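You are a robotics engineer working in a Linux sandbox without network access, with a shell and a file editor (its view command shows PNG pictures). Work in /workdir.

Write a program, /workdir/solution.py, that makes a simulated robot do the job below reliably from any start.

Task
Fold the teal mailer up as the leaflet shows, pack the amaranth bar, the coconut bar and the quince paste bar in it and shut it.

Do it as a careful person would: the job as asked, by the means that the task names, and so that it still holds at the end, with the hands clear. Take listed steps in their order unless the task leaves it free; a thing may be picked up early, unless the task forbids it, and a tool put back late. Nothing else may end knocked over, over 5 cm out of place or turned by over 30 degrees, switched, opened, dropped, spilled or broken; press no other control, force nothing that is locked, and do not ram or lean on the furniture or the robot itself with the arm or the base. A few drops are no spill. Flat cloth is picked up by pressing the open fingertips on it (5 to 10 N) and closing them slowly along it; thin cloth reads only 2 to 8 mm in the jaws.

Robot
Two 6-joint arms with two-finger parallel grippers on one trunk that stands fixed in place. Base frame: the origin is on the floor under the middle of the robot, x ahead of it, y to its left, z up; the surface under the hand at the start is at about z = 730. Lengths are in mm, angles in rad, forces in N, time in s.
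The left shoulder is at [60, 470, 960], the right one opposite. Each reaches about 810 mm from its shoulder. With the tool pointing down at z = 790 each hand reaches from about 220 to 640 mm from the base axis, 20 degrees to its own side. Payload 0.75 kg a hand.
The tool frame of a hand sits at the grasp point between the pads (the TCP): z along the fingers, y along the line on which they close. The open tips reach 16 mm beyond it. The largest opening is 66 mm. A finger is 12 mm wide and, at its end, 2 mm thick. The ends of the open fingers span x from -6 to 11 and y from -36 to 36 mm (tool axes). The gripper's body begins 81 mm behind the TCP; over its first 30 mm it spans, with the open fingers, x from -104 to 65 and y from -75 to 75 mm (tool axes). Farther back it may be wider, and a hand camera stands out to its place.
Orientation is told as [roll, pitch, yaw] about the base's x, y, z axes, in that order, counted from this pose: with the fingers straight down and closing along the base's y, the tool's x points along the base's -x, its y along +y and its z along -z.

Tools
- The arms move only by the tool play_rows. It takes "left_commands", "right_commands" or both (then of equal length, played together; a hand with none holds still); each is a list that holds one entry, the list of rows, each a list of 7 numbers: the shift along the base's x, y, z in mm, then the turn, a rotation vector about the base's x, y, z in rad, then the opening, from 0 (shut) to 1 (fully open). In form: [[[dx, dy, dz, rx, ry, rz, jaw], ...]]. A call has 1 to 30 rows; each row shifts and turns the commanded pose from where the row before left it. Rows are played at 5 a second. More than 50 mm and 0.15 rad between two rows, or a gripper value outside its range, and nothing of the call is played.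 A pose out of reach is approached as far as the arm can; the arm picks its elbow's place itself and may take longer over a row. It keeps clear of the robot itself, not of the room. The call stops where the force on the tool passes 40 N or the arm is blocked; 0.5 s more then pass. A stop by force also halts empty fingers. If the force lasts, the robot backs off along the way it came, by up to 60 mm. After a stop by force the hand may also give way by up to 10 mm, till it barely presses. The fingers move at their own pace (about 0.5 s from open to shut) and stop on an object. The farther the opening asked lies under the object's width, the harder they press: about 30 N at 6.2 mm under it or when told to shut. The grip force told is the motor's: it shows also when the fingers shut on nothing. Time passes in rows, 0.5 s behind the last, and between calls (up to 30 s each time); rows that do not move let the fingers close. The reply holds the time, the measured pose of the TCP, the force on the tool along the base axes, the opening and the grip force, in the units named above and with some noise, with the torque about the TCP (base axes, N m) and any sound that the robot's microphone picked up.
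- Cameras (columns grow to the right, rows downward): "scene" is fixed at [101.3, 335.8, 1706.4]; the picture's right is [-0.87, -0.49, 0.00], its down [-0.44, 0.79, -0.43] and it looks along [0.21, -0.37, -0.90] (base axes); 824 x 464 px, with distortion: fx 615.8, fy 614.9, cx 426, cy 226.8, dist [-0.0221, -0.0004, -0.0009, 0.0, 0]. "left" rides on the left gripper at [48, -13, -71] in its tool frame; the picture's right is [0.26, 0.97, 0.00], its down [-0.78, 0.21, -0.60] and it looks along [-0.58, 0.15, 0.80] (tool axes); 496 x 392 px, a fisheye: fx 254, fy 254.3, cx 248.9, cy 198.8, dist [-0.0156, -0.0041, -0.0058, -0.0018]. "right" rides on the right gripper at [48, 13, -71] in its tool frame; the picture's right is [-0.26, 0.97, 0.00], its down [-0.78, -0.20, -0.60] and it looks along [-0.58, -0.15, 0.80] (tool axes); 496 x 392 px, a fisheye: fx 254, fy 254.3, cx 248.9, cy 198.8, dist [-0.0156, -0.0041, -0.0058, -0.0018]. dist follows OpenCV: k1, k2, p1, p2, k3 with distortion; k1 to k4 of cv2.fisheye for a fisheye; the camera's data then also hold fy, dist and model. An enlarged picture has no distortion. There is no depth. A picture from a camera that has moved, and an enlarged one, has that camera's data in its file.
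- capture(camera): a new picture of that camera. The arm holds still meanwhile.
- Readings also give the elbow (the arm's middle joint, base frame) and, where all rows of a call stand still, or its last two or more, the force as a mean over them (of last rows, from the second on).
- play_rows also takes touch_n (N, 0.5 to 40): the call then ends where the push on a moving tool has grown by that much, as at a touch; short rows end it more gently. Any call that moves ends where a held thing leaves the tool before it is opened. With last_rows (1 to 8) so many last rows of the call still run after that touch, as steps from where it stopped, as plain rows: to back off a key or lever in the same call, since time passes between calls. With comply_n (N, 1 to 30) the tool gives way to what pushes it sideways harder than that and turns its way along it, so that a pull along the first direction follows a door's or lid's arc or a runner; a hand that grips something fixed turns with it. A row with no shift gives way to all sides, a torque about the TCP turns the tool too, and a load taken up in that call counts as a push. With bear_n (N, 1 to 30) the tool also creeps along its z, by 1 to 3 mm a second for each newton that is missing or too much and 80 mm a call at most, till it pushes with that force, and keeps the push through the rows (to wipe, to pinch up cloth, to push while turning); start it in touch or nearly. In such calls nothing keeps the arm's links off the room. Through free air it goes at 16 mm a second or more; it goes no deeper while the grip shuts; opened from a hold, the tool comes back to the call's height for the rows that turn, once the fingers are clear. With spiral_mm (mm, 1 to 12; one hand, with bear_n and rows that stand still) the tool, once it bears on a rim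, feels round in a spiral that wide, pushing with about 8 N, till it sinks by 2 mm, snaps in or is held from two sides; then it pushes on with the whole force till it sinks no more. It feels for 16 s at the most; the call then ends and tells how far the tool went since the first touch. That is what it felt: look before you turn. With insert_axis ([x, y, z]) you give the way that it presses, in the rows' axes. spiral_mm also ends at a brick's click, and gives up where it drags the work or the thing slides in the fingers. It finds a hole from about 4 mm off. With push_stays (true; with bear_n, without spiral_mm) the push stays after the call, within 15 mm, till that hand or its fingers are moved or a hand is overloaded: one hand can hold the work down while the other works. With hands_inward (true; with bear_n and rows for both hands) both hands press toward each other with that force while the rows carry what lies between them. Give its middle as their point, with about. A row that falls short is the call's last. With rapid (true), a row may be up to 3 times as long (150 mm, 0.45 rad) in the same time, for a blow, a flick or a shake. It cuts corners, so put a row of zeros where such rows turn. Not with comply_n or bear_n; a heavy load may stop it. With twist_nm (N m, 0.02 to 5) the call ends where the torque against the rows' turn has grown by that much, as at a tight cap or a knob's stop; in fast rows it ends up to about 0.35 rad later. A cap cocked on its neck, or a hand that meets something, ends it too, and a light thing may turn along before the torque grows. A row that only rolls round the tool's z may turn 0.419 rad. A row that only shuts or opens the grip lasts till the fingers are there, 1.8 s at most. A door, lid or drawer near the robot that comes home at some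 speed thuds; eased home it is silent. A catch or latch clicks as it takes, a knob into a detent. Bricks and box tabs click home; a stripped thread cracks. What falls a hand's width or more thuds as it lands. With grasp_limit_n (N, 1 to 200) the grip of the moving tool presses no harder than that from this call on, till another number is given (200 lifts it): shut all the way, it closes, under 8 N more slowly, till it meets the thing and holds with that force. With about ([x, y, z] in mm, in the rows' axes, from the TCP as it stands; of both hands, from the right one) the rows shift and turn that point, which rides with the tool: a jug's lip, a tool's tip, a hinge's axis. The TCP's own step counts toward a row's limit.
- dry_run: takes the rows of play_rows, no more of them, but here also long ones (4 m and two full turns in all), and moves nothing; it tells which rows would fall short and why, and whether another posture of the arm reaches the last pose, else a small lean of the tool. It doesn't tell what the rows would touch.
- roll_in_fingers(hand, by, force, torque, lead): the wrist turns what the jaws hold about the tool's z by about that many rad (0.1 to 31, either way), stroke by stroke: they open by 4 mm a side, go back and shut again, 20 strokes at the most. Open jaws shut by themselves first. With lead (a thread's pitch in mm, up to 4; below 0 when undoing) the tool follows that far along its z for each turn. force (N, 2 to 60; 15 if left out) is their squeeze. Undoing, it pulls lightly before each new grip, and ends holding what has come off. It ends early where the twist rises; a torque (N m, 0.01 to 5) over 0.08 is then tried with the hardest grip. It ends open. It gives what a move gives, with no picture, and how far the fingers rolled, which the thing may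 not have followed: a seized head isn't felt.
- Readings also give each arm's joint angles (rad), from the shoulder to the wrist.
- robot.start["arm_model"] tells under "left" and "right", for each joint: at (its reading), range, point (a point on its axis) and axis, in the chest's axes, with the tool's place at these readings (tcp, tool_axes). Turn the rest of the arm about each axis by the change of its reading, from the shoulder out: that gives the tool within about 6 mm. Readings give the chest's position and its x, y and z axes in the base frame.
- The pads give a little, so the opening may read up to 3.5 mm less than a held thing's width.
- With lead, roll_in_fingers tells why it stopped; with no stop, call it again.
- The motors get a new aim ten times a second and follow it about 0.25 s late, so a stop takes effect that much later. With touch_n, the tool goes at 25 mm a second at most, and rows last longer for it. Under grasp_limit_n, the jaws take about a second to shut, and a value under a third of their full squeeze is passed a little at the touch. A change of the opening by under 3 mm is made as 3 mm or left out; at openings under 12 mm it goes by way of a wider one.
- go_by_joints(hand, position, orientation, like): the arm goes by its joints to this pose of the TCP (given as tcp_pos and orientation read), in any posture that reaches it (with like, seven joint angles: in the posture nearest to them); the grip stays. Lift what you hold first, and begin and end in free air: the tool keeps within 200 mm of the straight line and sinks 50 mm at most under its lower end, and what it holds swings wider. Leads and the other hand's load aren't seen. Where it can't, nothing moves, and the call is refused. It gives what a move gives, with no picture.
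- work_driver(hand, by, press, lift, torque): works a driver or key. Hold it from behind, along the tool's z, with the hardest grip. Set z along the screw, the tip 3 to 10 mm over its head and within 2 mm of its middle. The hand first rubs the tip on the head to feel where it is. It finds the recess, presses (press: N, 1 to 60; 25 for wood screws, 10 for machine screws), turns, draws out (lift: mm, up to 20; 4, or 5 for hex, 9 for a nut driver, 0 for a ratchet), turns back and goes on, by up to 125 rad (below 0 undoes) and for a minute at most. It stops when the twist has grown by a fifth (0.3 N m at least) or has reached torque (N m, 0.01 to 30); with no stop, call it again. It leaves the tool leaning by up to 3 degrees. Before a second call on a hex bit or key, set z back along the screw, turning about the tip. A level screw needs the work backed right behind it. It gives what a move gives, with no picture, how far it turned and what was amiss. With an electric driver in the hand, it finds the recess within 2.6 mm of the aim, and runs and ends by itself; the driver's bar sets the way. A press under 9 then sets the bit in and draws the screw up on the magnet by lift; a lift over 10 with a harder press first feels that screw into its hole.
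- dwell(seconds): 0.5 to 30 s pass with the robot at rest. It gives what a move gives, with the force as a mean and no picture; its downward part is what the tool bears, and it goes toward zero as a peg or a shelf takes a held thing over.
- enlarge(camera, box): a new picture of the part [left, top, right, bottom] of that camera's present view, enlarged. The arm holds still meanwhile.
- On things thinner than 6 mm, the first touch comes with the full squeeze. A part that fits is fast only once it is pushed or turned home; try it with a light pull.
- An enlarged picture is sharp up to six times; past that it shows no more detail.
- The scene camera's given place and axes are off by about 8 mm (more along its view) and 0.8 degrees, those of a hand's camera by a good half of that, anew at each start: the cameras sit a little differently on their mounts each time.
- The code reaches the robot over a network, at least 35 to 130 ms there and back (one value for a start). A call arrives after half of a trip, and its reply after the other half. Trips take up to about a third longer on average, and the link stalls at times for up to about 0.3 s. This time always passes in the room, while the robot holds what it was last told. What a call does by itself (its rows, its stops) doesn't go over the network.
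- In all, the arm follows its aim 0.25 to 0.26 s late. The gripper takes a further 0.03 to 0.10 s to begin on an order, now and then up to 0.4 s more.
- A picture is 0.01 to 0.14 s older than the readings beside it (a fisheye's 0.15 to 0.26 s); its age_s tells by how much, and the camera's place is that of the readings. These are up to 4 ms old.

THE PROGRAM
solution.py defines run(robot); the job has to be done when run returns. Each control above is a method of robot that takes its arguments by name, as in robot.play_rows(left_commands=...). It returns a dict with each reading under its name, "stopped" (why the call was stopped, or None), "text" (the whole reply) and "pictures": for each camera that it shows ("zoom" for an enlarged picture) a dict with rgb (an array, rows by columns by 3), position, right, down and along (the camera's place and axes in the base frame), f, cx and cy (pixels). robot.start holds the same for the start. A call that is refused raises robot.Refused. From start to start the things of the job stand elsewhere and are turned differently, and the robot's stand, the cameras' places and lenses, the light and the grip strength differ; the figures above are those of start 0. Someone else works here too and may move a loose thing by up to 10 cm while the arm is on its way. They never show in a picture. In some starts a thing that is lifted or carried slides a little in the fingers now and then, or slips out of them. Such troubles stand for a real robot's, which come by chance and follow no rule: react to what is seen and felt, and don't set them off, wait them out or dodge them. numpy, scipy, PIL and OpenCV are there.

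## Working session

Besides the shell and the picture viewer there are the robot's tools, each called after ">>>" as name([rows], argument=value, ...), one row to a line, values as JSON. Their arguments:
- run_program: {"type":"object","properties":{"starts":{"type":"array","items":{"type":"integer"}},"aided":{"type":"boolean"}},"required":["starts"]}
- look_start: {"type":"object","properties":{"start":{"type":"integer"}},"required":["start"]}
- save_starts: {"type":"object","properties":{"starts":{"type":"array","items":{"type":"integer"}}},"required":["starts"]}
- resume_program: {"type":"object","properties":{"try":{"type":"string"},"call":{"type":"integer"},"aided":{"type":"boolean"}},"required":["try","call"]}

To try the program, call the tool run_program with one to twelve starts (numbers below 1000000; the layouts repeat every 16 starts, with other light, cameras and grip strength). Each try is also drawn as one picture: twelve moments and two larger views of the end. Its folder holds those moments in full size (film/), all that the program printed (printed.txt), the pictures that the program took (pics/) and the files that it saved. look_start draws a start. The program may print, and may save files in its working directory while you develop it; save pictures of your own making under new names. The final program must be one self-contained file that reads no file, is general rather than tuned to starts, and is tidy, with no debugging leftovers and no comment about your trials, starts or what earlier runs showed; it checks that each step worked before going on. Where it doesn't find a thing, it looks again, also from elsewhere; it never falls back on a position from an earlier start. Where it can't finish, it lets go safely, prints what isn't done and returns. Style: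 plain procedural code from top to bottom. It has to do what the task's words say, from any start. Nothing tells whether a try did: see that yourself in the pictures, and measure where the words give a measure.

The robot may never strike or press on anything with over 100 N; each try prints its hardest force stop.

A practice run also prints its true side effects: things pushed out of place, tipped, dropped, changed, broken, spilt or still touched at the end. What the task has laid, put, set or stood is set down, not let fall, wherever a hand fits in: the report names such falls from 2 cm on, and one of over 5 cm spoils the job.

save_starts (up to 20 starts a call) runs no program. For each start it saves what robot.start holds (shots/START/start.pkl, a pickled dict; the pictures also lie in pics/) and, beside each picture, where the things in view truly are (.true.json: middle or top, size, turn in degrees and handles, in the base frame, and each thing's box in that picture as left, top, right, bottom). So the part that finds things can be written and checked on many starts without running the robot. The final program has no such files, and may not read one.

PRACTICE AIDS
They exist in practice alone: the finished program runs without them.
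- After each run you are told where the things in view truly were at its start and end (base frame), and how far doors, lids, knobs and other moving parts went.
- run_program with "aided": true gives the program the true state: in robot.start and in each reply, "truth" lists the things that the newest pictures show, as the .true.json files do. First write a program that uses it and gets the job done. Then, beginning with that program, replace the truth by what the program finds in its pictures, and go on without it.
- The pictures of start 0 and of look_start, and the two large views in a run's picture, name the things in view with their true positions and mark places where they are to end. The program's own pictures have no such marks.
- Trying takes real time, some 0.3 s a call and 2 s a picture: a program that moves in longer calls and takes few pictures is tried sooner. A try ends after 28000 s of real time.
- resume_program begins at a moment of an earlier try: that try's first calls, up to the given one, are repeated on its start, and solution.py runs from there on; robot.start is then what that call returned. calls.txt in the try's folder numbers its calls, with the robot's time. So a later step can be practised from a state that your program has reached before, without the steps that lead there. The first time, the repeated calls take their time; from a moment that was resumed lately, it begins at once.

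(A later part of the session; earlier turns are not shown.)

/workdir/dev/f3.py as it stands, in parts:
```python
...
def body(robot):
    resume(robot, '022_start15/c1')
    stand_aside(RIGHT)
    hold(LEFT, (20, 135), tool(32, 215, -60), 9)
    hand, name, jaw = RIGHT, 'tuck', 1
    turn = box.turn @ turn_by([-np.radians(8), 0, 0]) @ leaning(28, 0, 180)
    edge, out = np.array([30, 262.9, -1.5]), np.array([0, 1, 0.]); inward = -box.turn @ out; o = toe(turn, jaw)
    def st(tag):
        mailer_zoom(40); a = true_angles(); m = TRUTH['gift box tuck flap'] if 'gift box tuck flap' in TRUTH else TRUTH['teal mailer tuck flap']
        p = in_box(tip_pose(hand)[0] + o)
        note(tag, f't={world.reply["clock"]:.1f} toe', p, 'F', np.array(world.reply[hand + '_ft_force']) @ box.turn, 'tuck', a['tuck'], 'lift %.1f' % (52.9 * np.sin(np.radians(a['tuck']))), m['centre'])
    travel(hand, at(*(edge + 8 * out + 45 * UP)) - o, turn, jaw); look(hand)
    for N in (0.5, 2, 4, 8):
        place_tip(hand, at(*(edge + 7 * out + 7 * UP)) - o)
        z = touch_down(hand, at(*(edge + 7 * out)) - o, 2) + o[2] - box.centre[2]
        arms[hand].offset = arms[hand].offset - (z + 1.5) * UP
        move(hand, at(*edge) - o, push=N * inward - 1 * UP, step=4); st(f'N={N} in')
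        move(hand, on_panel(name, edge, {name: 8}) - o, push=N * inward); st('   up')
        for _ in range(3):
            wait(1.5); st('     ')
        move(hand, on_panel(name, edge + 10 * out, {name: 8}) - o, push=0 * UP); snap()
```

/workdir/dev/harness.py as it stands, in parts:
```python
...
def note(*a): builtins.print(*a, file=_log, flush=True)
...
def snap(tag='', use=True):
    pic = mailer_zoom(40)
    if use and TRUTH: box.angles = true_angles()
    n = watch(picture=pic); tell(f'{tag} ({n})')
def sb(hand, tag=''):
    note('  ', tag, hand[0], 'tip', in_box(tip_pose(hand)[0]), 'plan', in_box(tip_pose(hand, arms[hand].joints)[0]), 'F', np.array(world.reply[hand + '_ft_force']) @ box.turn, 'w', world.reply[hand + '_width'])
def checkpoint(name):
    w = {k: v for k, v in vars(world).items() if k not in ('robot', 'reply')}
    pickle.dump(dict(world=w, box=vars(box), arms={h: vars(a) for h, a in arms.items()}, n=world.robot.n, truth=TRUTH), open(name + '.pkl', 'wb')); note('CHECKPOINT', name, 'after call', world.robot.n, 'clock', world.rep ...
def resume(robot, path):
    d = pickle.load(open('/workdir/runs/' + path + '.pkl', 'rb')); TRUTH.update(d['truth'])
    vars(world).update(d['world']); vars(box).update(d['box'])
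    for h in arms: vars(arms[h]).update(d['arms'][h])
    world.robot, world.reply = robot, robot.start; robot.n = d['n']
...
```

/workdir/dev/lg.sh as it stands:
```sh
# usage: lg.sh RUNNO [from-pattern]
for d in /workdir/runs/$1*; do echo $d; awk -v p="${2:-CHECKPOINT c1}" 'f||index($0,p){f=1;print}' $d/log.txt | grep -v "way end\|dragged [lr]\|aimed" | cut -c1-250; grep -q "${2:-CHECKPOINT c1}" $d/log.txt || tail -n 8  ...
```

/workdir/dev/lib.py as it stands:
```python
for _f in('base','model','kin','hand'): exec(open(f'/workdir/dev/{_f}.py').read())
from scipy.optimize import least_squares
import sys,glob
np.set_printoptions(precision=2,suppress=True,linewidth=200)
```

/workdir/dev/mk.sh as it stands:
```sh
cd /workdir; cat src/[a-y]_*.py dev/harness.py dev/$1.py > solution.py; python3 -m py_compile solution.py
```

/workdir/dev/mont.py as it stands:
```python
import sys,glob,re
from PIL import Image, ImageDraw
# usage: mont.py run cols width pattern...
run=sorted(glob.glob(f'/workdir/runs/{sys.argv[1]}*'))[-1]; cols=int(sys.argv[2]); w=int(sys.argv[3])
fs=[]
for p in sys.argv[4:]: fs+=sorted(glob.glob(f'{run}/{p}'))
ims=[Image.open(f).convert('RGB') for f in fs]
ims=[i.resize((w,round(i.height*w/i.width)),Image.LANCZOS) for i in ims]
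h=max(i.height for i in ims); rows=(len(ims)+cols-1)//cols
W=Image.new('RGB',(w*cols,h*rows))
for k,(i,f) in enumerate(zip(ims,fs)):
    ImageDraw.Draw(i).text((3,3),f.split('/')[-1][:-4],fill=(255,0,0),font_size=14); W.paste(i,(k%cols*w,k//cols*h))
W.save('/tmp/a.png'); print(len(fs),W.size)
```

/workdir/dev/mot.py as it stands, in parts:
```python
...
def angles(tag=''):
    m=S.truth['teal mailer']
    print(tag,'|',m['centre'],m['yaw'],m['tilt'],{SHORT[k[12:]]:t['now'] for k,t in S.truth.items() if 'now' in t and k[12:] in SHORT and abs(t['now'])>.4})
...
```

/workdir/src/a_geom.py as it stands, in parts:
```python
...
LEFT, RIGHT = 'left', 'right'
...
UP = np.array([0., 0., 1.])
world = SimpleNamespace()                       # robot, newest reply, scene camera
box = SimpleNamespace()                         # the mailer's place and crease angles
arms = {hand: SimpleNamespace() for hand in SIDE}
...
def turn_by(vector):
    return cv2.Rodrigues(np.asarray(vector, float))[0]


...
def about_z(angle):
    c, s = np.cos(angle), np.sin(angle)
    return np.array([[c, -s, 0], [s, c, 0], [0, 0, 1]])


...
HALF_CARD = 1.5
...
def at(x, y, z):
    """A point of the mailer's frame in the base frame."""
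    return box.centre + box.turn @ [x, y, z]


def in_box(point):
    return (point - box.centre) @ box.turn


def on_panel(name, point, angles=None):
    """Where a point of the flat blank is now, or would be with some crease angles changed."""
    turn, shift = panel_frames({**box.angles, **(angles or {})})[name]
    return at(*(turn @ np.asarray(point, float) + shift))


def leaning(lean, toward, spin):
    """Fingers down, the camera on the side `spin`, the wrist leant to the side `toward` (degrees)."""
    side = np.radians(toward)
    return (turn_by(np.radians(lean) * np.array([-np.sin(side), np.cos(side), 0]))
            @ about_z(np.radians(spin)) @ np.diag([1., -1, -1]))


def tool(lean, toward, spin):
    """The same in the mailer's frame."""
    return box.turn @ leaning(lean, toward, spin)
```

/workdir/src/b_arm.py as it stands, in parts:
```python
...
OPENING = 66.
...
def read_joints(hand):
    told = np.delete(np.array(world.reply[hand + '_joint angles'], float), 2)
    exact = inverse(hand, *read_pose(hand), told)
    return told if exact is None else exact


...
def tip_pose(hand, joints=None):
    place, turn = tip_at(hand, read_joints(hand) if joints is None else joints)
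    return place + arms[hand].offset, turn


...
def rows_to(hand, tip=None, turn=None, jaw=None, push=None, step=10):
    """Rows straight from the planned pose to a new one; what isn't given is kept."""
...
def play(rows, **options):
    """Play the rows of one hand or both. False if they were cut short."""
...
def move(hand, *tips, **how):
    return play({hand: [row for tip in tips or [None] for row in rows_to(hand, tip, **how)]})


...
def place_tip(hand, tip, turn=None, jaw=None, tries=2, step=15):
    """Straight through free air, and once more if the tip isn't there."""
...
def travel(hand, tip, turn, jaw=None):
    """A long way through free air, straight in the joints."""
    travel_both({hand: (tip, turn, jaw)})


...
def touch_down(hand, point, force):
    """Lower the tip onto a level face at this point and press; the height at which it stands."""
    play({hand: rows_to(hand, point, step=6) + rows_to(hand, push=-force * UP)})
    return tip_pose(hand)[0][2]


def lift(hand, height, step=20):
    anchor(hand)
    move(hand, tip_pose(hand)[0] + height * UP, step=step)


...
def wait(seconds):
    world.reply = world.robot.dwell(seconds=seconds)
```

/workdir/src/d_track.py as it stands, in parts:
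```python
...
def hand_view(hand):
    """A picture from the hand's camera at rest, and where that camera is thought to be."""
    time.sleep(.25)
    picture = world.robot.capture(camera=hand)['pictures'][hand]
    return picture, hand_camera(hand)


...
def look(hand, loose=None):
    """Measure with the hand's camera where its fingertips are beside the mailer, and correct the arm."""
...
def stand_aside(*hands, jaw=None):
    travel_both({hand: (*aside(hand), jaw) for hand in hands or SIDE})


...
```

```bash
cd /workdir; python3 - <<'E'
s=open('dev/f3.py').read()
a=s.index("    for N in (0.5")
s=s[:a]+'''    for N in (3,):
        place_tip(hand, at(*(edge + 7 * out + 7 * UP)) - o)
        z = touch_down(hand, at(*(edge + 7 * out)) - o, 2) + o[2] - box.centre[2]
        arms[hand].offset = arms[hand].offset - (z + 1.5) * UP
        move(hand, at(*edge) - o, push=N * inward - 2 * UP, step=4); st(f'N={N} in')
        for a in (6, 10, 13, 16, 19, 22, 26, 30, 36, 45):
            move(hand, on_panel(name, edge, {name: a}) - o, push=N * inward); st(f'   up {a}')
            p = in_box(tip_pose(hand)[0] + o); note('        r %.1f ang %.1f' % (np.hypot(p[1] - 210, p[2]), np.degrees(np.arctan2(p[2], p[1] - 210))), arms[hand].slack, (read_joints(hand) - arms[hand].joints) * 1e3)
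            if a in (13, 22): hand_view(hand)
        move(hand, on_panel(name, edge + 10 * out, {name: 45}) - o, push=0 * UP); snap()
'''
open('dev/f3.py','w').write(s)
E
sh dev/mk.sh f3
```

```text
(no output)
```

>>> resume_program(try="022_start15", call=34, aided=true)

```text
start 15: the program ran to its end; ended at 81 s after 35 calls; force stops 0; side effects: gift box lid is still touched; picture: runs/024_start15/film.png
truly, at the start (base frame, mm): teal mailer middle [295.0, -44.0, 731.0], turned -120.0 degrees; amaranth bar middle [446.0, 205.0, 738.0], turned -85.0 degrees; teal mailer inside top [299.0, -46.0, 733.0], turned -120.0 degrees; coconut bar middle [249.0, 225.0, 738.0], turned -98.0 degrees; quince paste bar middle [563.0, 185.0, 738.0], turned 134.0 degrees; teal mailer front wall middle [225.0, -5.0, 731.0], turned to 0.0 degrees (shut 90.0, open 0.0); teal mailer back wall middle [366.0, -85.0, 731.0], turned to -0.0 degrees (shut 90.0, open 0.0); teal mailer left outer wall middle [351.0, 54.0, 731.0], turned to -0.0 degrees (shut 90.0, open 0.0); teal mailer left inner wall middle [383.0, 110.0, 731.0], turned to -0.0 degrees (shut 90.0, open 0.0); teal mailer left front ear middle [277.0, 84.0, 731.0], turned to -0.0 degrees (shut 90.0, open 0.0); teal mailer right outer wall middle [239.0, -143.0, 731.0], turned to -0.0 degrees (shut 90.0, open 0.0); teal mailer left back ear middle [415.0, 5.0, 731.0], turned to 0.0 degrees (shut 90.0, open 0.0); teal mailer right front ear middle [175.0, -94.0, 731.0], turned to -0.0 degrees (shut 90.0, open 0.0); teal mailer left wall top middle [368.0, 82.0, 731.0], turned to -0.0 degrees (shut 90.0, open 0.0); teal mailer right back ear middle [314.0, -173.0, 731.0], turned to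 0.0 degrees (shut 90.0, open 0.0); teal mailer right wall top middle [223.0, -171.0, 731.0], turned to -0.0 degrees (shut 90.0, open 0.0)
truly, at the end (base frame, mm): teal mailer middle [282.0, -58.0, 732.0], turned -92.0 degrees; amaranth bar middle [446.0, 205.0, 738.0], turned -85.0 degrees; teal mailer inside top [286.0, -58.0, 733.0], turned -92.0 degrees; coconut bar middle [249.0, 225.0, 738.0], turned -98.0 degrees; quince paste bar middle [563.0, 185.0, 738.0], turned 134.0 degrees; teal mailer lid middle [442.0, -62.0, 731.0], turned to 0.0 degrees (shut 90.0, open 0.0); teal mailer back wall middle [363.0, -60.0, 731.0], turned to -0.0 degrees (shut 90.0, open 0.0); teal mailer tuck flap middle [518.0, -64.0, 731.0], turned to -0.0 degrees (shut 90.0, open 0.0); teal mailer right lid wing middle [440.0, -156.0, 732.0], turned to 0.1 degrees (shut 90.0, open 0.0); teal mailer right back ear middle [359.0, -162.0, 732.0], turned to 0.1 degrees (shut 90.0, open 0.0); teal mailer left lid wing middle [445.0, 31.0, 732.0], turned to 0.0 degrees (shut 90.0, open 0.0); teal mailer left back ear middle [364.0, 43.0, 732.0], turned to 0.0 degrees (shut 90.0, open 0.0); teal mailer right outer wall middle [279.0, -171.0, 732.0], turned to 0.0 degrees (shut 90.0, open 0.0); teal mailer left outer wall middle [285.0, 55.0, 732.0], turned to 0.0 degrees (shut 90.0, open 0.0); teal mailer right wall top middle [278.0, -204.0, 732.0], turned to 0.0 degrees (shut 90.0, open 0.0); teal mailer left wall top middle [286.0, 88.0, 732.0], turned to -0.0 degrees (shut 90.0, open 0.0)
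truly, parts that move: teal mailer front wall turns from 90 (shut) to 0 (open) degrees: 0 at the start, 0 to 0 on the way, 0 at the end; teal mailer back wall turns from 90 (shut) to 0 (open) degrees: -0 at the start, -0 to -0 on the way, -0 at the end; teal mailer left outer wall turns from 90 (shut) to 0 (open) degrees: -0 at the start, -0 to -0 on the way, 0 at the end; teal mailer left inner wall turns from 90 (shut) to 0 (open) degrees: -0 at the start, -0 to -0 on the way, 0 at the end; teal mailer left front ear turns from 90 (shut) to 0 (open) degrees: -0 at the start, -0 to -0 on the way, 0 at the end; teal mailer right outer wall turns from 90 (shut) to 0 (open) degrees: -0 at the start, -0 to -0 on the way, 0 at the end; teal mailer left back ear turns from 90 (shut) to 0 (open) degrees: 0 at the start, 0 to 0 on the way, 0 at the end; teal mailer right front ear turns from 90 (shut) to 0 (open) degrees: -0 at the start, -0 to -0 on the way, -0 at the end
```

```bash
cd /workdir; sh dev/lg.sh 024 hold
```

```text
/workdir/runs/024_start15
   hold l tip [ 20.5 134.6   1.3] plan [ 20.  135.    1.5] F [ 5.7  3.5 13.3] w 0.0
look right 144 [0.5 0.2 0.5] moved [0.  1.1 2. ] offset [0. 0. 0.]
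N=3 in t=69.1 toe [ 32.4 262.9  -1.1] F [-5.9 13.3 -2. ] tuck 0.0 lift 0.0 [519.0, -63.0, 732.0]
   up 6 t=70.0 toe [ 32.8 262.6   3.3] F [-2.6 10.1 -3.4] tuck 4.8 lift 4.4 [519.0, -63.0, 734.0]
        r 52.7 ang 3.6 [1. 0. 1. 1. 1. 1.] [-4.1 -1.7  5.7 -0.5  2.3 -0.5]
   up 10 t=71.0 toe [ 33.4 261.8   6.5] F [-5.  12.8 -3.9] tuck 8.0 lift 7.4 [519.0, -63.0, 735.0]
        r 52.2 ang 7.2 [1. 0. 1. 0. 1. 1.] [-4.9 -2.4  9.   0.3  1.4 -4.5]
   up 13 t=71.9 toe [ 33.5 261.6   7.6] F [-4.3 11.2 -4.2] tuck 9.1 lift 8.4 [518.0, -64.0, 736.0]
        r 52.1 ang 8.3 [1. 0. 1. 0. 1. 1.] [-4.5  1.7  5.8 -2.   0.5 -3.9]
   up 16 t=73.2 toe [ 34.4 260.2  10.7] F [-4.7 12.8 -4.6] tuck 12.6 lift 11.5 [518.0, -64.0, 737.0]
        r 51.3 ang 12.0 [1. 0. 1. 0. 1. 1.] [-5.3 -2.6 13.2 -0.9 -0.7 -8.4]
   up 19 t=74.3 toe [ 33.7 258.1  13.1] F [-2.9  5.6 -2.3] tuck -0.0 lift -0.0 [518.0, -64.0, 731.0]
        r 49.9 ang 15.2 [1. 0. 1. 0. 1. 1.] [-3.5 -1.4 11.7 -1.   3.2 -7.3]
   up 22 t=75.2 toe [ 31.  252.6  14.1] F [-4.   5.8 -3.4] tuck -0.0 lift -0.0 [518.0, -64.0, 731.0]
        r 44.9 ang 18.3 [1. 0. 1. 0. 1. 1.] [ 4.3  2.  10.3 -2.2 10.4 -5.5]
   up 26 t=76.5 toe [ 30.9 251.5  17.5] F [-3.9  5.4 -3.1] tuck -0.0 lift -0.0 [518.0, -64.0, 731.0]
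        r 45.0 ang 22.9 [1. 0. 1. 0. 1. 1.] [ 3.6  2.7  9.5  0.1 10.2 -7.6]
   up 30 t=77.5 toe [ 31.  249.5  21.1] F [-2.7  6.3 -3.2] tuck -0.0 lift -0.0 [518.0, -64.0, 731.0]
        r 44.8 ang 28.1 [1. 0. 1. 0. 1. 1.] [ 4.3  1.2 10.9 -2.2 10.5 -5.4]
   up 36 t=78.4 toe [ 29.8 247.4  25.9] F [-3.4  7.4 -2.2] tuck -0.0 lift -0.0 [518.0, -64.0, 731.0]
        r 45.5 ang 34.7 [1. 0. 1. 0. 0. 1.] [ 6.4  1.9  8.5 -3.4  6.   3.1]
   up 45 t=79.3 toe [ 29.8 241.6  32. ] F [-3.4  7.2 -2.7] tuck -0.0 lift -0.0 [518.0, -64.0, 731.0]
        r 44.9 ang 45.3 [1. 0. 1. 1. 0. 1.] [ 6.6 -0.3 15.6  0.7 -0.2  1. ]
[69 t=80]  (214) | est [282.6 -58.5] -92.0  | true [282.0, -58.0] -92.0 0 
```

```bash
cd /workdir; python3 - <<'E'
s=open('dev/f3.py').read()
a=s.index("    for N in (3,")
s=s[:a]+'''    for N, top in ((13, 26), (7, 60)):
        a0 = box.angles.get('tuck', 0)
        place_tip(hand, at(*(edge + 7 * out + 7 * UP)) - o)
        z = touch_down(hand, at(*(edge + 7 * out)) - o, 2) + o[2] - box.centre[2]
        arms[hand].offset = arms[hand].offset - (z + 1.5) * UP
        play({hand: rows_to(hand, at(*edge) - o, push=N * inward - 4 * UP, step=4), LEFT: rows_to(LEFT, push=-20 * UP - N * .4 * inward)}); st(f'N={N} in')
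        for a in np.arange(8, top + 1, 6):
            move(hand, on_panel(name, edge - out * (0 if a0 < 2 else a / 6), {name: a}) - o, push=N * inward); st(f'   up {a}')
            p = in_box(tip_pose(hand)[0] + o); note('        r %.1f ang %.1f' % (np.hypot(p[1] - 210, p[2]), np.degrees(np.arctan2(p[2], p[1] - 210))))
        play({hand: rows_to(hand, on_panel(name, edge + 14 * out, {name: top}) - o, push=0 * UP), LEFT: rows_to(LEFT, push=-20 * UP)}); snap(); sb(LEFT)
'''
s=s.replace("tool(32, 215, -60), 9)","tool(32, 215, -60), 20)")
open('dev/f3.py','w').write(s)
E
sh dev/mk.sh f3
```

```text
(no output)
```

>>> resume_program(try="022_start15", call=34, aided=true)

```text
start 15: the program ran to its end; ended at 89 s after 46 calls; force stops 0; side effects: gift box lid is still touched; picture: runs/025_start15/film.png
truly, at the start (base frame, mm): teal mailer middle [295.0, -44.0, 731.0], turned -120.0 degrees; amaranth bar middle [446.0, 205.0, 738.0], turned -85.0 degrees; teal mailer inside top [299.0, -46.0, 733.0], turned -120.0 degrees; coconut bar middle [249.0, 225.0, 738.0], turned -98.0 degrees; quince paste bar middle [563.0, 185.0, 738.0], turned 134.0 degrees; teal mailer front wall middle [225.0, -5.0, 731.0], turned to 0.0 degrees (shut 90.0, open 0.0); teal mailer back wall middle [366.0, -85.0, 731.0], turned to -0.0 degrees (shut 90.0, open 0.0); teal mailer left outer wall middle [351.0, 54.0, 731.0], turned to -0.0 degrees (shut 90.0, open 0.0); teal mailer left inner wall middle [383.0, 110.0, 731.0], turned to -0.0 degrees (shut 90.0, open 0.0); teal mailer left front ear middle [277.0, 84.0, 731.0], turned to -0.0 degrees (shut 90.0, open 0.0); teal mailer right outer wall middle [239.0, -143.0, 731.0], turned to -0.0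 degrees (shut 90.0, open 0.0); teal mailer left back ear middle [415.0, 5.0, 731.0], turned to 0.0 degrees (shut 90.0, open 0.0); teal mailer right front ear middle [175.0, -94.0, 731.0], turned to -0.0 degrees (shut 90.0, open 0.0); teal mailer left wall top middle [368.0, 82.0, 731.0], turned to -0.0 degrees (shut 90.0, open 0.0); teal mailer right back ear middle [314.0, -173.0, 731.0], turned to 0.0 degrees (shut 90.0, open 0.0); teal mailer right wall top middle [223.0, -171.0, 731.0], turned to -0.0 degrees (shut 90.0, open 0.0)
truly, at the end (base frame, mm): teal mailer middle [274.0, -48.0, 732.0], turned -95.0 degrees; amaranth bar middle [446.0, 205.0, 738.0], turned -85.0 degrees; teal mailer inside top [278.0, -48.0, 733.0], turned -95.0 degrees; coconut bar middle [249.0, 225.0, 738.0], turned -98.0 degrees; quince paste bar middle [563.0, 185.0, 738.0], turned 134.0 degrees; teal mailer lid middle [434.0, -61.0, 731.0], turned to 0.1 degrees (shut 90.0, open 0.0); teal mailer back wall middle [355.0, -54.0, 732.0], turned to -0.1 degrees (shut 90.0, open 0.0); teal mailer tuck flap middle [509.0, -67.0, 735.0], turned to 8.5 degrees (shut 90.0, open 0.0); teal mailer right lid wing middle [426.0, -154.0, 732.0], turned to 0.1 degrees (shut 90.0, open 0.0); teal mailer left lid wing middle [441.0, 33.0, 732.0], turned to 0.2 degrees (shut 90.0, open 0.0); teal mailer right back ear middle [345.0, -156.0, 732.0], turned to 0.1 degrees (shut 90.0, open 0.0); teal mailer left back ear middle [361.0, 48.0, 732.0], turned to 0.0 degrees (shut 90.0, open 0.0); teal mailer right outer wall middle [265.0, -161.0, 732.0], turned to -0.0 degrees (shut 90.0, open 0.0); teal mailer left outer wall middle [283.0, 65.0, 732.0], turned to 0.0 degrees (shut 90.0, open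 0.0); teal mailer right wall top middle [262.0, -193.0, 732.0], turned to 0.0 degrees (shut 90.0, open 0.0); teal mailer left wall top middle [285.0, 97.0, 732.0], turned to -0.0 degrees (shut 90.0, open 0.0)
truly, parts that move: teal mailer front wall turns from 90 (shut) to 0 (open) degrees: 0 at the start, 0 to 0 on the way, 0 at the end; teal mailer back wall turns from 90 (shut) to 0 (open) degrees: -0 at the start, -0.1 to -0 on the way, -0.1 at the end; teal mailer left outer wall turns from 90 (shut) to 0 (open) degrees: -0 at the start, -0 to -0 on the way, 0 at the end; teal mailer left inner wall turns from 90 (shut) to 0 (open) degrees: -0 at the start, -0 to -0 on the way, 0 at the end; teal mailer left front ear turns from 90 (shut) to 0 (open) degrees: -0 at the start, -0 to -0 on the way, 0 at the end; teal mailer right outer wall turns from 90 (shut) to 0 (open) degrees: -0 at the start, -0 to -0 on the way, -0 at the end; teal mailer left back ear turns from 90 (shut) to 0 (open) degrees: 0 at the start, 0 to 0 on the way, 0 at the end; teal mailer right front ear turns from 90 (shut) to 0 (open) degrees: -0 at the start, -0 to -0 on the way, -0 at the end
```

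```bash
cd /workdir; sh dev/lg.sh 025 hold
```

```text
/workdir/runs/025_start15
   hold l tip [ 19.3 133.9   1.1] plan [ 20.  135.    1.5] F [15.5 10.2 23.1] w 0.0
look right 151 [0.5 0.2 0.5] moved [2.4 1.6 1. ] offset [0. 0. 0.]
N=13 in t=69.5 toe [ 34.  260.   -0.3] F [-3.4 19.7 -0.1] tuck 0.0 lift 0.0 [516.0, -61.0, 732.0]
   up 8 t=70.4 toe [ 34.9 258.8   4.2] F [-3.2 17.8 -2.9] tuck 4.6 lift 4.2 [515.0, -63.0, 734.0]
        r 49.0 ang 4.9
   up 14 t=71.4 toe [ 36.1 256.6   7.4] F [-3.  16.6 -3.8] tuck 8.0 lift 7.4 [513.0, -64.0, 735.0]
        r 47.2 ang 9.0
   up 20 t=72.3 toe [ 37.6 253.4  11. ] F [-1.3 16.6 -3.8] tuck 11.5 lift 10.5 [511.0, -65.0, 737.0]
        r 44.8 ang 14.2
   up 26 t=73.2 toe [ 37.4 251.8  15.3] F [-3.1 16.3 -4.7] tuck 16.0 lift 14.6 [510.0, -64.0, 740.0]
        r 44.6 ang 20.1
[55 t=75]  (204) | est [275.7 -52.3] -93.6  | true [275.0, -51.0] -93.0 0 
    l tip [ 20.4 140.9   1. ] plan [ 22.5 145.5   1.5] F [ 3.7  2.8 27. ] w 0.0
N=7 in t=79.1 toe [ 33.3 262.8  -0.9] F [-5.  15.3 -1.6] tuck 0.1 lift 0.1 [509.0, -65.0, 732.0]
   up 8 t=80.1 toe [ 33.1 262.    5.6] F [-4.5 13.2 -3.4] tuck 6.8 lift 6.3 [509.0, -65.0, 735.0]
        r 52.3 ang 6.2
   up 14 t=81.0 toe [ 33.9 261.4   9.9] F [-4.5 14.3 -3.5] tuck 11.3 lift 10.4 [508.0, -66.0, 737.0]
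        r 52.3 ang 10.9
   up 20 t=82.0 toe [ 34.4 260.   14.3] F [-4.  13.2 -4.8] tuck 15.8 lift 14.4 [508.0, -67.0, 739.0]
        r 52.0 ang 15.9
   up 26 t=82.9 toe [ 34.9 258.1  19.8] F [-4.4 13.7 -3.9] tuck 21.7 lift 19.6 [507.0, -67.0, 742.0]
        r 52.0 ang 22.4
   up 32 t=83.8 toe [ 34.9 255.8  25.1] F [-3.7 12.7 -3.5] tuck 28.7 lift 25.4 [505.0, -67.0, 744.0]
        r 52.2 ang 28.7
   up 38 t=84.9 toe [ 28.2 240.5  25.5] F [-3.7  6.1 -3.3] tuck 8.5 lift 7.8 [508.0, -67.0, 735.0]
        r 39.8 ang 39.9
   up 44 t=85.8 toe [ 29.1 236.7  29.5] F [-3.3  6.3 -2.5] tuck 8.5 lift 7.8 [508.0, -67.0, 735.0]
        r 39.8 ang 47.9
   up 50 t=86.8 toe [ 27.8 232.2  35.1] F [-3.7  6.8 -2.2] tuck 8.5 lift 7.8 [509.0, -67.0, 735.0]
        r 41.5 ang 57.7
   up 56 t=87.8 toe [ 27.7 227.7  37.7] F [-4.1  6.4 -1.6] tuck 8.5 lift 7.8 [509.0, -67.0, 735.0]
        r 41.7 ang 64.8
[80 t=89]  (212) | est [274.3 -48.6] -95.0 tuck=8 | true [274.0, -48.0] -95.0 0 tuck=8
    l tip [ 20.4 141.3   0.9] plan [ 22.3 147.7   1.5] F [ 2.8  1.2 25.8] w 0.0
```

```bash
cd /workdir; python3 - <<'E'
s=open('src/a_geom.py').read()
a=s.index('def leaning(')
s=s[:a]+'''def tilt(lean, toward):
    side = np.radians(toward)
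    return turn_by(np.radians(lean) * np.array([-np.sin(side), np.cos(side), 0]))


def leaning(lean, toward, spin):
    """Fingers down, the camera on the side `spin`, the wrist leant to the side `toward` (degrees)."""
    return tilt(lean, toward) @ about_z(np.radians(spin)) @ np.diag([1., -1, -1])


def tool(lean, toward, spin, second_lean=(0, 0)):
    """The same in the mailer's frame, and then leant to another side."""
    return box.turn @ tilt(*second_lean) @ leaning(lean, toward, spin)
'''
open('src/a_geom.py','w').write(s)
E
cat > src/f_fold.py <<'E'

# ---------------------------------------------------------------- raising panels

def toe(turn, jaw):
    """From between the fingers' ends to the lowest corner of the lower finger."""
    corners = np.array([(x, y * (jaw * OPENING / 2 + .5), 0) for x in (-5, 5) for y in (-1, 1)]) @ turn.T
    weights = np.exp(2 * (corners[:, 2].min() - corners[:, 2]))
    return weights @ corners / weights.sum()


def hold(hand, spot, turn, force=14):
    """Press the shut fingertips on a flat part of the mailer."""
    travel(hand, at(*spot, 45), turn, 0)
    place_tip(hand, at(*spot, 10), tries=1)
    touch_down(hand, at(*spot, HALF_CARD) - toe(turn, 0), force)
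    sb(hand, 'hold')


def toe_to_edge(hand, edge, out, force):
    """Set the lower finger on the table outside an edge and slide it in till it pushes on the edge."""
    arm = arms[hand]
    reach, foot = toe(arm.turn, arm.jaw), np.array([*edge[:2], box.centre[2] - HALF_CARD])
    place_tip(hand, foot + 8 * out + 8 * UP - reach)
    arm.offset = arm.offset + (foot[2] - reach[2] - touch_down(hand, foot + 8 * out - reach, 2.5)) * UP
    move(hand, foot - reach, push=-force * out - 4 * UP, step=4)


def swing(hand, way, pushes, step=9):
    """Lead the lower finger's end through these points."""
    reach = toe(arms[hand].turn, arms[hand].jaw)
    return play({hand: [row for point, push in zip(way, pushes)
                        for row in rows_to(hand, point - reach, push=push, step=step)]})
E
cat > dev/f3.py <<'E'

def st(hand, tag):
    snap(tag, use=False); p = in_box(tip_pose(hand)[0] + toe(arms[hand].turn, arms[hand].jaw)); note('      toe', p, 'F', np.array(world.reply[hand + '_ft_force']) @ box.turn)
def body(robot):
    resume(robot, '022_start15/c1')
    stand_aside(RIGHT)
    hold(LEFT, (-10, 135), tool(32, 200, -60), 16)
    turn = tool(28, 0, 180, (8, 90)); o = toe(turn, 1); edge = np.array([30, 262.9, -1.5])
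    travel(RIGHT, at(30, 272, 45) - o, turn, 1); look(RIGHT)
    out = box.turn[:, 1]
    toe_to_edge(RIGHT, at(*edge), out, 11)
    A = np.arange(8, 49, 8)
    swing(RIGHT, [on_panel('tuck', edge, {'tuck': a}) for a in A], [-11 * out + 1.5 * UP for a in A]); st(RIGHT, 'pass 1')
    move(RIGHT, on_panel('tuck', edge + (0, 16, 0), {'tuck': 40}) - o, push=0 * UP); snap('released')
    out = box.turn[:, 1]
    toe_to_edge(RIGHT, on_panel('tuck', edge), out, 4)
    for A in (np.arange(10, 61, 10), np.arange(70, 121, 10), np.arange(130, 181, 10)):
        swing(RIGHT, [on_panel('tuck', (30, np.interp(a, [10, 50], [260, 250]), -1.5), {'tuck': a}) + 1.5 * UP * (a > 170) * 2 for a in A],
          [4 * box.turn @ [0, -np.sin(np.radians(a + 20 * (a < 70))), np.cos(np.radians(a + 20 * (a < 70)))] for a in A]); st(RIGHT, 'pass 2')
    wait(20); st(RIGHT, 'dwelt')
    A = np.arange(170, 79, -15)
    swing(RIGHT, [on_panel('tuck', (30, 252, -3), {'tuck': a}) for a in A], [0 * UP for a in A], 14); lift(RIGHT, 25); snap('tuck done')
    lift(LEFT, 40); hold(LEFT, (-15, 15), tool(28, 190, -70), 14); checkpoint('c2')
    turn = tool(25, 0, 180, (18, 90)); o = toe(turn, 1); edge = np.array([30, 211.4, -1.5])
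    travel(RIGHT, at(30, 225, 75) - o, turn, 1); look(RIGHT)
    out = box.turn[:, 1]
    toe_to_edge(RIGHT, at(*edge), out, 4); st(RIGHT, 'in')
    for A in (np.arange(4, 17, 4), np.arange(20, 41, 5), np.arange(50, 81, 10), np.arange(90, 111, 10)):
        swing(RIGHT, [on_panel('lid', (30, np.interp(a, [12, 30, 60], [211, 203, 190]), -1.5), {'back': a, 'lid': 0}) for a in A],
              [-out * np.interp(a, [15, 30], [4, 1.5]) + UP * (a < 60) for a in A], 14); st(RIGHT, 'back')
    A = np.arange(100, 39, -15)
    swing(RIGHT, [on_panel('lid', (30, 200, -4), {'back': a, 'lid': 0}) for a in A], [0 * UP for a in A], 25); snap('back done')
    checkpoint('c3')
E
sh dev/mk.sh f3
```

```text
(no output)
```

>>> resume_program(try="022_start15", call=34, aided=true)

```text
start 15: the program ran to its end; ended at 131 s after 50 calls; force stops 0; side effects: gift box is still touched; picture: runs/026_start15/film.png
truly, at the start (base frame, mm): teal mailer middle [295.0, -44.0, 731.0], turned -120.0 degrees; amaranth bar middle [446.0, 205.0, 738.0], turned -85.0 degrees; teal mailer inside top [299.0, -46.0, 733.0], turned -120.0 degrees; coconut bar middle [249.0, 225.0, 738.0], turned -98.0 degrees; quince paste bar middle [563.0, 185.0, 738.0], turned 134.0 degrees; teal mailer front wall middle [225.0, -5.0, 731.0], turned to 0.0 degrees (shut 90.0, open 0.0); teal mailer back wall middle [366.0, -85.0, 731.0], turned to -0.0 degrees (shut 90.0, open 0.0); teal mailer left outer wall middle [351.0, 54.0, 731.0], turned to -0.0 degrees (shut 90.0, open 0.0); teal mailer left inner wall middle [383.0, 110.0, 731.0], turned to -0.0 degrees (shut 90.0, open 0.0); teal mailer left front ear middle [277.0, 84.0, 731.0], turned to -0.0 degrees (shut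 90.0, open 0.0); teal mailer right outer wall middle [239.0, -143.0, 731.0], turned to -0.0 degrees (shut 90.0, open 0.0); teal mailer left back ear middle [415.0, 5.0, 731.0], turned to 0.0 degrees (shut 90.0, open 0.0); teal mailer right front ear middle [175.0, -94.0, 731.0], turned to -0.0 degrees (shut 90.0, open 0.0); teal mailer left wall top middle [368.0, 82.0, 731.0], turned to -0.0 degrees (shut 90.0, open 0.0); teal mailer right back ear middle [314.0, -173.0, 731.0], turned to 0.0 degrees (shut 90.0, open 0.0); teal mailer right wall top middle [223.0, -171.0, 731.0], turned to -0.0 degrees (shut 90.0, open 0.0)
truly, at the end (base frame, mm): teal mailer middle [276.0, -51.0, 731.0], turned -93.0 degrees; amaranth bar middle [446.0, 205.0, 738.0], turned -85.0 degrees; teal mailer inside top [280.0, -51.0, 733.0], turned -93.0 degrees; coconut bar middle [249.0, 225.0, 738.0], turned -98.0 degrees; quince paste bar middle [563.0, 185.0, 738.0], turned 134.0 degrees; teal mailer back wall middle [357.0, -55.0, 735.0], turned to 7.5 degrees (shut 90.0, open 0.0); teal mailer tuck flap middle [459.0, -61.0, 802.0], turned to 103.4 degrees (shut 90.0, open 0.0); teal mailer left outer wall middle [282.0, 62.0, 732.0], turned to 0.0 degrees (shut 90.0, open 0.0); teal mailer lid middle [431.0, -59.0, 761.0], turned to 18.1 degrees (shut 90.0, open 0.0); teal mailer front wall middle [195.0, -46.0, 732.0], turned to 0.0 degrees (shut 90.0, open 0.0); teal mailer left back ear middle [361.0, 47.0, 735.0], turned to 0.1 degrees (shut 90.0, open 0.0); teal mailer right lid wing middle [426.0, -153.0, 761.0], turned to 0.2 degrees (shut 90.0, open 0.0); teal mailer left front ear middle [202.0, 56.0, 732.0], turned to 0.0 degrees (shut 90.0, open 0.0); teal mailer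 left wall top middle [284.0, 95.0, 732.0], turned to -0.0 degrees (shut 90.0, open 0.0); teal mailer right outer wall middle [270.0, -164.0, 732.0], turned to 0.0 degrees (shut 90.0, open 0.0); teal mailer right back ear middle [349.0, -157.0, 735.0], turned to 0.1 degrees (shut 90.0, open 0.0)
truly, parts that move: teal mailer front wall turns from 90 (shut) to 0 (open) degrees: 0 at the start, 0 to 0 on the way, 0 at the end; teal mailer back wall turns from 90 (shut) to 0 (open) degrees: -0 at the start, -0 to 31.1 on the way, 7.5 at the end; teal mailer left outer wall turns from 90 (shut) to 0 (open) degrees: -0 at the start, -0 to -0 on the way, 0 at the end; teal mailer left inner wall turns from 90 (shut) to 0 (open) degrees: -0 at the start, -0 to -0 on the way, 0 at the end; teal mailer left front ear turns from 90 (shut) to 0 (open) degrees: -0 at the start, -0 to -0 on the way, 0 at the end; teal mailer right outer wall turns from 90 (shut) to 0 (open) degrees: -0 at the start, -0 to -0 on the way, 0 at the end; teal mailer left back ear turns from 90 (shut) to 0 (open) degrees: 0 at the start, 0 to 0.1 on the way, 0.1 at the end; teal mailer right front ear turns from 90 (shut) to 0 (open) degrees: -0 at the start, -0 to -0 on the way, 0 at the end
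```

```bash
cd /workdir; sh dev/lg.sh 026 hold; python3 dev/mont.py 026 4 400 'pics/*zoom*.png'
```

```text
/workdir/runs/026_start15
   hold l tip [ -9.1 132.6   1.2] plan [ -8.1 131.9   2. ] F [10.7  8.7 19.2] w 0.0
look right 159 [0.5 0.2 0.5] moved [0.9 0.7 1.4] offset [0. 0. 0.]
[46 t=71] pass 1 (157) | est [280.6 -56.3] -93.0  | true [280.0, -55.0] -93.0 0 tuck=10
      toe [ 23.1 232.3  32.1] F [-3.7  6.5 -2.5]
[48 t=72] released (199) | est [280.5 -56.3] -93.0 tuck=10 | true [280.0, -55.0] -93.0 0 tuck=10
[54 t=79] pass 2 (155) | est [280.3 -55.8] -93.2 tuck=10 | true [280.0, -55.0] -93.0 0 tuck=66
      toe [ 31.9 233.3  38.6] F [-3.1  8.6 -0.3]
[56 t=81] pass 2 (151) | est [280.3 -55.8] -93.2 tuck=10 | true [280.0, -55.0] -93.0 0 tuck=125
      toe [ 31.9 188.   35.4] F [-2.5  7.4 -1.4]
[58 t=83] pass 2 (131) | est [280.3 -55.8] -93.2 tuck=10 | true [280.0, -55.0] -93.0 0 tuck=172
      toe [ 32.6 169.4   7. ] F [ 5.3 -0.8 15.2]
[60 t=104] dwelt (131) | est [280.3 -55.8] -93.1 tuck=10 | true [280.0, -55.0] -93.0 0 tuck=172
      toe [ 32.5 169.6   6.8] F [ 5.3 -1.7 16. ]
[63 t=107] tuck done (160) | est [280.2 -55.8] -93.1 tuck=104 | true [280.0, -55.0] -93.0 0 tuck=104
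   hold l tip [-13.8  12.    1.4] plan [-13.7  11.9   1.9] F [ 8.6  6.7 16.2] w 0.0
CHECKPOINT c2 after call 67 clock 112.9
look right 218 [0.5 0.2 0.5] moved [2.7 1.6 1. ] offset [0.4 0.2 0.1]
[74 t=120] in (191) | est [278.1 -52.6] -92.9 tuck=104 | true [277.0, -52.0] -92.0 0 tuck=104
      toe [ 36.1 212.9  -0.8] F [-4.1  9.2  0.2]
[76 t=121] back (132) | est [277.2 -51.8] -93.4 tuck=104 | true [276.0, -51.0] -93.0 0 tuck=104 lid=10 back=11
      toe [ 33.2 205.3  45.1] F [-3.8 10.7 -2.6]
[78 t=123] back (115) | est [277.  -51.7] -93.4 tuck=104 | true [276.0, -51.0] -93.0 0 tuck=104 lid=15 back=31
      toe [ 33.1 173.9 100.6] F [-3.2 10.2  1.3]
[80 t=126] back (127) | est [276.6 -51.4] -93.7 tuck=104 | true [276.0, -51.0] -93.0 0 tuck=104 lid=18 back=8
      toe [ 30.9  75.5 136.8] F [-3.4  4.8 -0.9]
[82 t=128] back (98) | est [276.6 -51.4] -93.7 tuck=104 | true [276.0, -51.0] -93.0 0 tuck=104 lid=18 back=8
      toe [ 31.2   3.3 132.3] F [-3.9  3.2 -0.5]
[84 t=130] back done (207) | est [276.5 -51.4] -93.6 tuck=103 lid=18 back=8 | true [276.0, -51.0] -93.0 0 tuck=103 lid=18 back=8
CHECKPOINT c3 after call 84 clock 130.4
14 (1600, 892)
```

View /tmp/a.png

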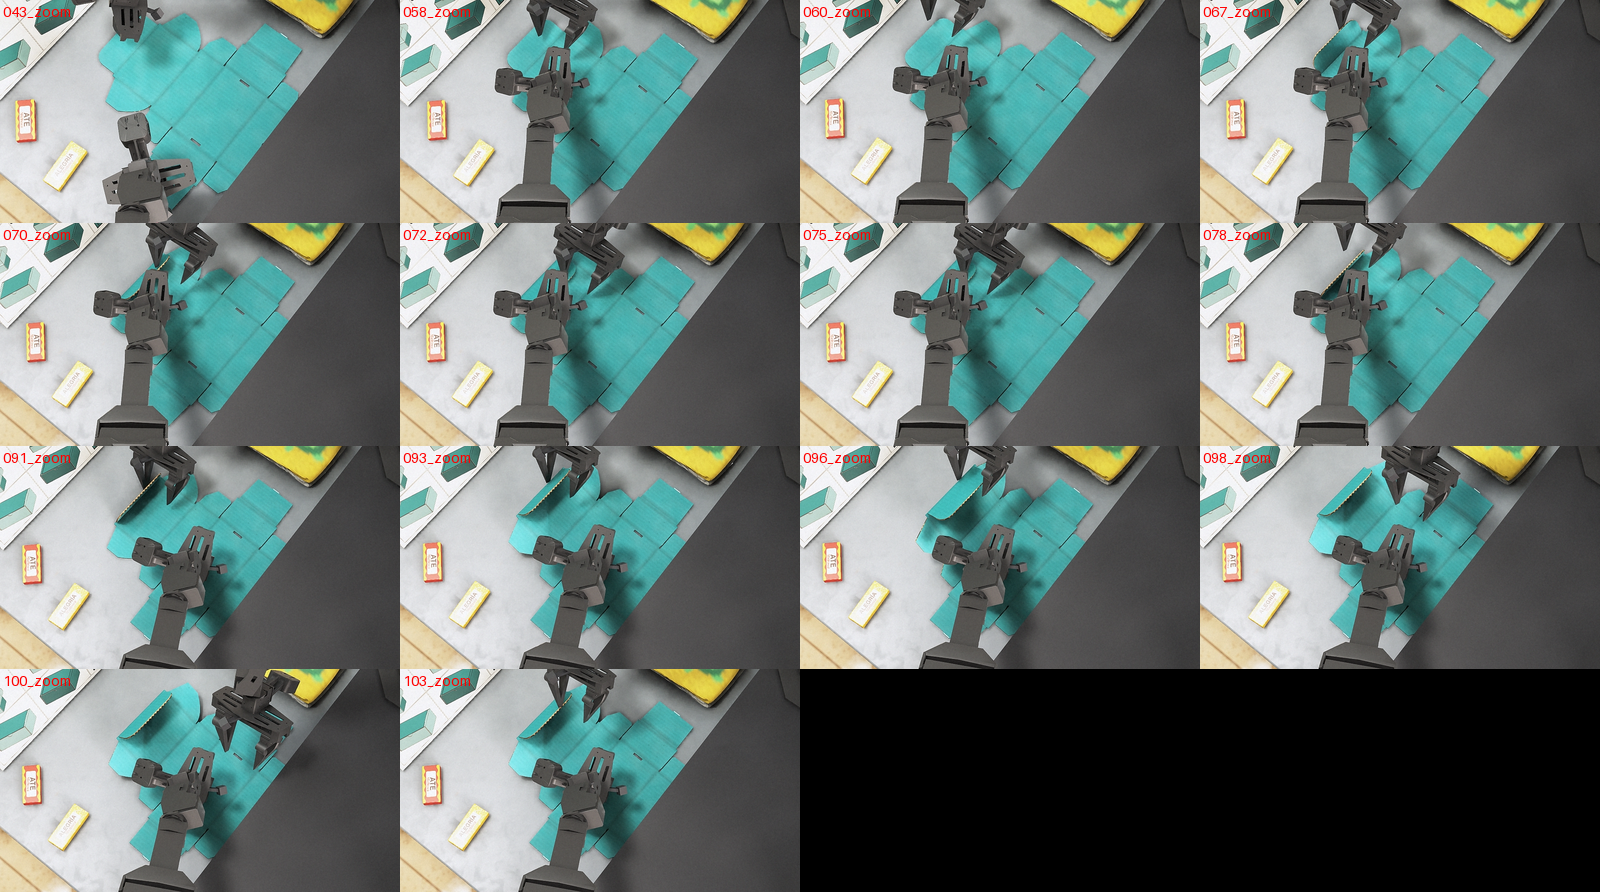

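```bash
cd /workdir; cat dev/pl.py; cat dev/lib2.py
```

```text
exec(open('/workdir/dev/lib.py').read())
np.set_printoptions(precision=0,suppress=True,linewidth=200)
TIP=np.array([3.5,0,17.3])
def ori(lean,az,spin):
    a=np.radians(az); return rv(np.radians(lean)*np.array([-np.sin(a),np.cos(a),0]))@rot_z(np.radians(spin))@np.diag([1.,-1,-1])
def boxes(h):
    s=-SIDE[h]
    return np.array([[-21,21,-75,75,-98,-73],[-40,30,-22,22,-135,-85],[-114,-62,-24,24,-137,-94],[-65,-38,-15,15,-134,-110],[42,64,13*s-13,13*s+13,-92,-70],[20,45,7*s-8,7*s+8,-90,-82],[-32,32,-32,32,-200,-135],[-45,45,-45,45,-255,-200]],float)
BN=['rail','motor','housing','bracket','cube','stalk','wrist','wrist2']
def body_d(h,q):
    B=boxes(h); d=np.maximum(B[None,:,0::2]-q[:,None],q[:,None]-B[None,:,1::2])
    return np.linalg.norm(np.maximum(d,0),axis=2)+np.minimum(d.max(2),0)
def fing_d(q,w,s):
    a=17.3-q[:,2]; ac=np.clip(a,0,90); y=q[:,1]*s-w/2
    dx=np.maximum((np.maximum(-1.55-.339*ac,-26)-q[:,0])*.95,(q[:,0]-np.minimum(8.5+.209*ac+np.clip(ac-52,0,10),30))*.98)
    dy=np.maximum(np.minimum(.088*ac,6)-y,(y-np.minimum(1+.408*ac,27))*.93); dz=np.maximum(-a,a-90)
    d=np.column_stack([dx,dy,dz]); return np.linalg.norm(np.maximum(d,0),axis=1)+np.minimum(d.max(1),0)
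def _pp():
    o={}
    for n,(_,_,_,poly) in PANELS.items():
        poly=np.array(poly,float); lo,hi=poly.min(0),poly.max(0); g=np.array(np.meshgrid(np.arange(lo[0]+2,hi[0],7),np.arange(lo[1]+2,hi[1],7))).reshape(2,-1).T; g=g[inside(poly,g)]
        e=[a+(b-a)*t for a,b in zip(poly,np.roll(poly,-1,0)) for t in np.arange(0,1,3/np.linalg.norm(b-a))]
        g=np.vstack([g,e]); o[n]=np.column_stack([g,0*g[:,0]])
    return o
PP=_pp(); NAMES=list(PP)
def cloud(ang):
    T=panel_frames(ang); return np.vstack([PP[n]@T[n][0].T+T[n][1] for n in NAMES]),np.concatenate([[i]*len(PP[n]) for i,n in enumerate(NAMES)])
def on_panel(ang,n,p):
    R,t=panel_frames(ang)[n]; return R@np.array(p,float)+t
def hand_pts(h,w):
    P=[np.array(np.meshgrid(*[np.linspace(b[2*i],b[2*i+1],max(2,int((b[2*i+1]-b[2*i])/14)+1)) for i in range(3)])).reshape(3,-1).T for b in boxes(h)]
    for s in(1,-1):
        for a in(0,15,30,45,60,75): P.append([[x,s*(w/2+y),17.3-a] for x in(max(-1.55-.339*a,-26),min(8.5+.209*a+np.clip(a-52,0,10),30)) for y in(0,min(1+.408*a,27))])
    return np.vstack(P)
def tcp(tip,R,w=0,f=0): return np.array(tip,float)-R@(TIP+[0,f*w/2,0])
MC=rv([0,0,-np.pi/2])
def assess(h,steps,Rs,c=(410,-100),other=None,low=0,f=0):
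    """steps: (tip,cloud,w,targets). returns dict of minima"""
    o=dict(body=(99,''),fing=(99,''),floor=999,plat=999,q5=9,reach=99,q6=0,q4=0,hand=99,deep=0); c=np.array([*c,731.])
    for k,((tip,(P,L),w,tg),R) in enumerate(zip(steps,Rs)):
        p=tcp(tip,R,w,f); q=(P-p)@R; near=np.abs(q).max(1)<180; q=q[near]; l=L[near]
        d=body_d(h,q)-1.5
        if d.size and d.min()<o['body'][0]: i,j=np.unravel_index(d.argmin(),d.shape); o['body']=(round(d.min()),f'{BN[j]}/{NAMES[l[i]]}@{k}')
        d=np.minimum(fing_d(q,w,1),fing_d(q,w,-1))-1.5; t=np.isin(l,[NAMES.index(n) for n in tg])
        if (~t).any() and d[~t].min()<o['fing'][0]: o['fing']=(round(d[~t].min()),f'{NAMES[l[~t][d[~t].argmin()]]}@{k}')
        if t.any(): o['deep']=min(o['deep'],round(d[t].min()))
        H=hand_pts(h,w)@R.T+p; o['floor']=min(o['floor'],round(H[:-48,2].min())); W=H@MC.T+c
        o['plat']=min(o['plat'],round(np.maximum(W[:,0]-182,W[:,2]-836).min()))
        if other is not None:
            h2,t2,R2,w2=other; q=(H-tcp(t2,R2,w2))@R2; o['hand']=min(o['hand'],round(min(body_d(h2,q).min(),fing_d(q,w2,1).min(),fing_d(q,w2,-1).min())))
        pw=MC@p+c; Rw=MC@R; o['reach']=min(o['reach'],round(605-np.linalg.norm(pw-200*Rw[:,2]-[60,470*SIDE[h],960]))); qq=ik(h,pw,Rw)
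        if qq is not None: o['q5']=min(o['q5'],round(qq[4],2),round(2.3-qq[4],2)); o['q6']=max(o['q6'],round(abs(qq[5]),1)); o['q4']=max(o['q4'],round(abs(qq[3]),1))
    return o
def score(o,low=15,fing=1.5): return min(o['body'][0],o['fing'][0]*fing+8,o['floor']-low+10,o['plat'],o['reach']-5,(o['q5']-.25)*100,(2.9-o['q6'])*50,(2.8-o['q4'])*50,o['hand']-10)
def search(h,steps,leans,azs,spins=range(-180,180,30),top=5,low=15,fing=1.5,**kw):
    out=[]
    for le in leans:
        for az in azs:
            for sp in spins:
                o=assess(h,steps,[ori(le,az,sp)]*len(steps),**kw); out.append((round(score(o,low,fing)),(le,az,sp),o))
    out.sort(key=lambda v:-v[0])
    for s,a,o in out[:top]: show(a,o,s)
def show(a,o,s=''): print(s,a,' '.join(f'{k}={v[0]}({v[1]})' if isinstance(v,tuple) else f'{k}={v}' for k,v in o.items()))
import sys,glob,pickle,json
def note(*a): print(*a)
for _f in('a_geom','b_arm','c_see'): exec(open(f'/workdir/src/{_f}.py').read())
np.set_printoptions(precision=2,suppress=True,linewidth=200)
def load_pic(path):
    path=path[:-4] if path.endswith('.png') else path
    d=json.load(open(path+'.json')); d['rgb']=cv2.imread(path+'.png')[...,::-1].copy(); return d
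def overlay(pic,cam,ang,col=(255,0,0),im=None,k=1):
    im=cv2.resize(pic['rgb'],None,fx=k,fy=k,interpolation=cv2.INTER_CUBIC) if im is None else im
    for q in edge_pixels(pic,cam,ang)[1]: cv2.circle(im,tuple(np.round((q+.5)*k-.5).astype(int)),1,col,-1)
    return im
def out(ims,cols=2,f='/tmp/a.png'):
    h=max(i.shape[0] for i in ims); w=max(i.shape[1] for i in ims); W=np.zeros((h*((len(ims)+cols-1)//cols),w*cols,3),np.uint8)
    for k,i in enumerate(ims): W[k//cols*h:k//cols*h+i.shape[0],k%cols*w:k%cols*w+i.shape[1]]=i
    cv2.imwrite(f,W[...,::-1])
```

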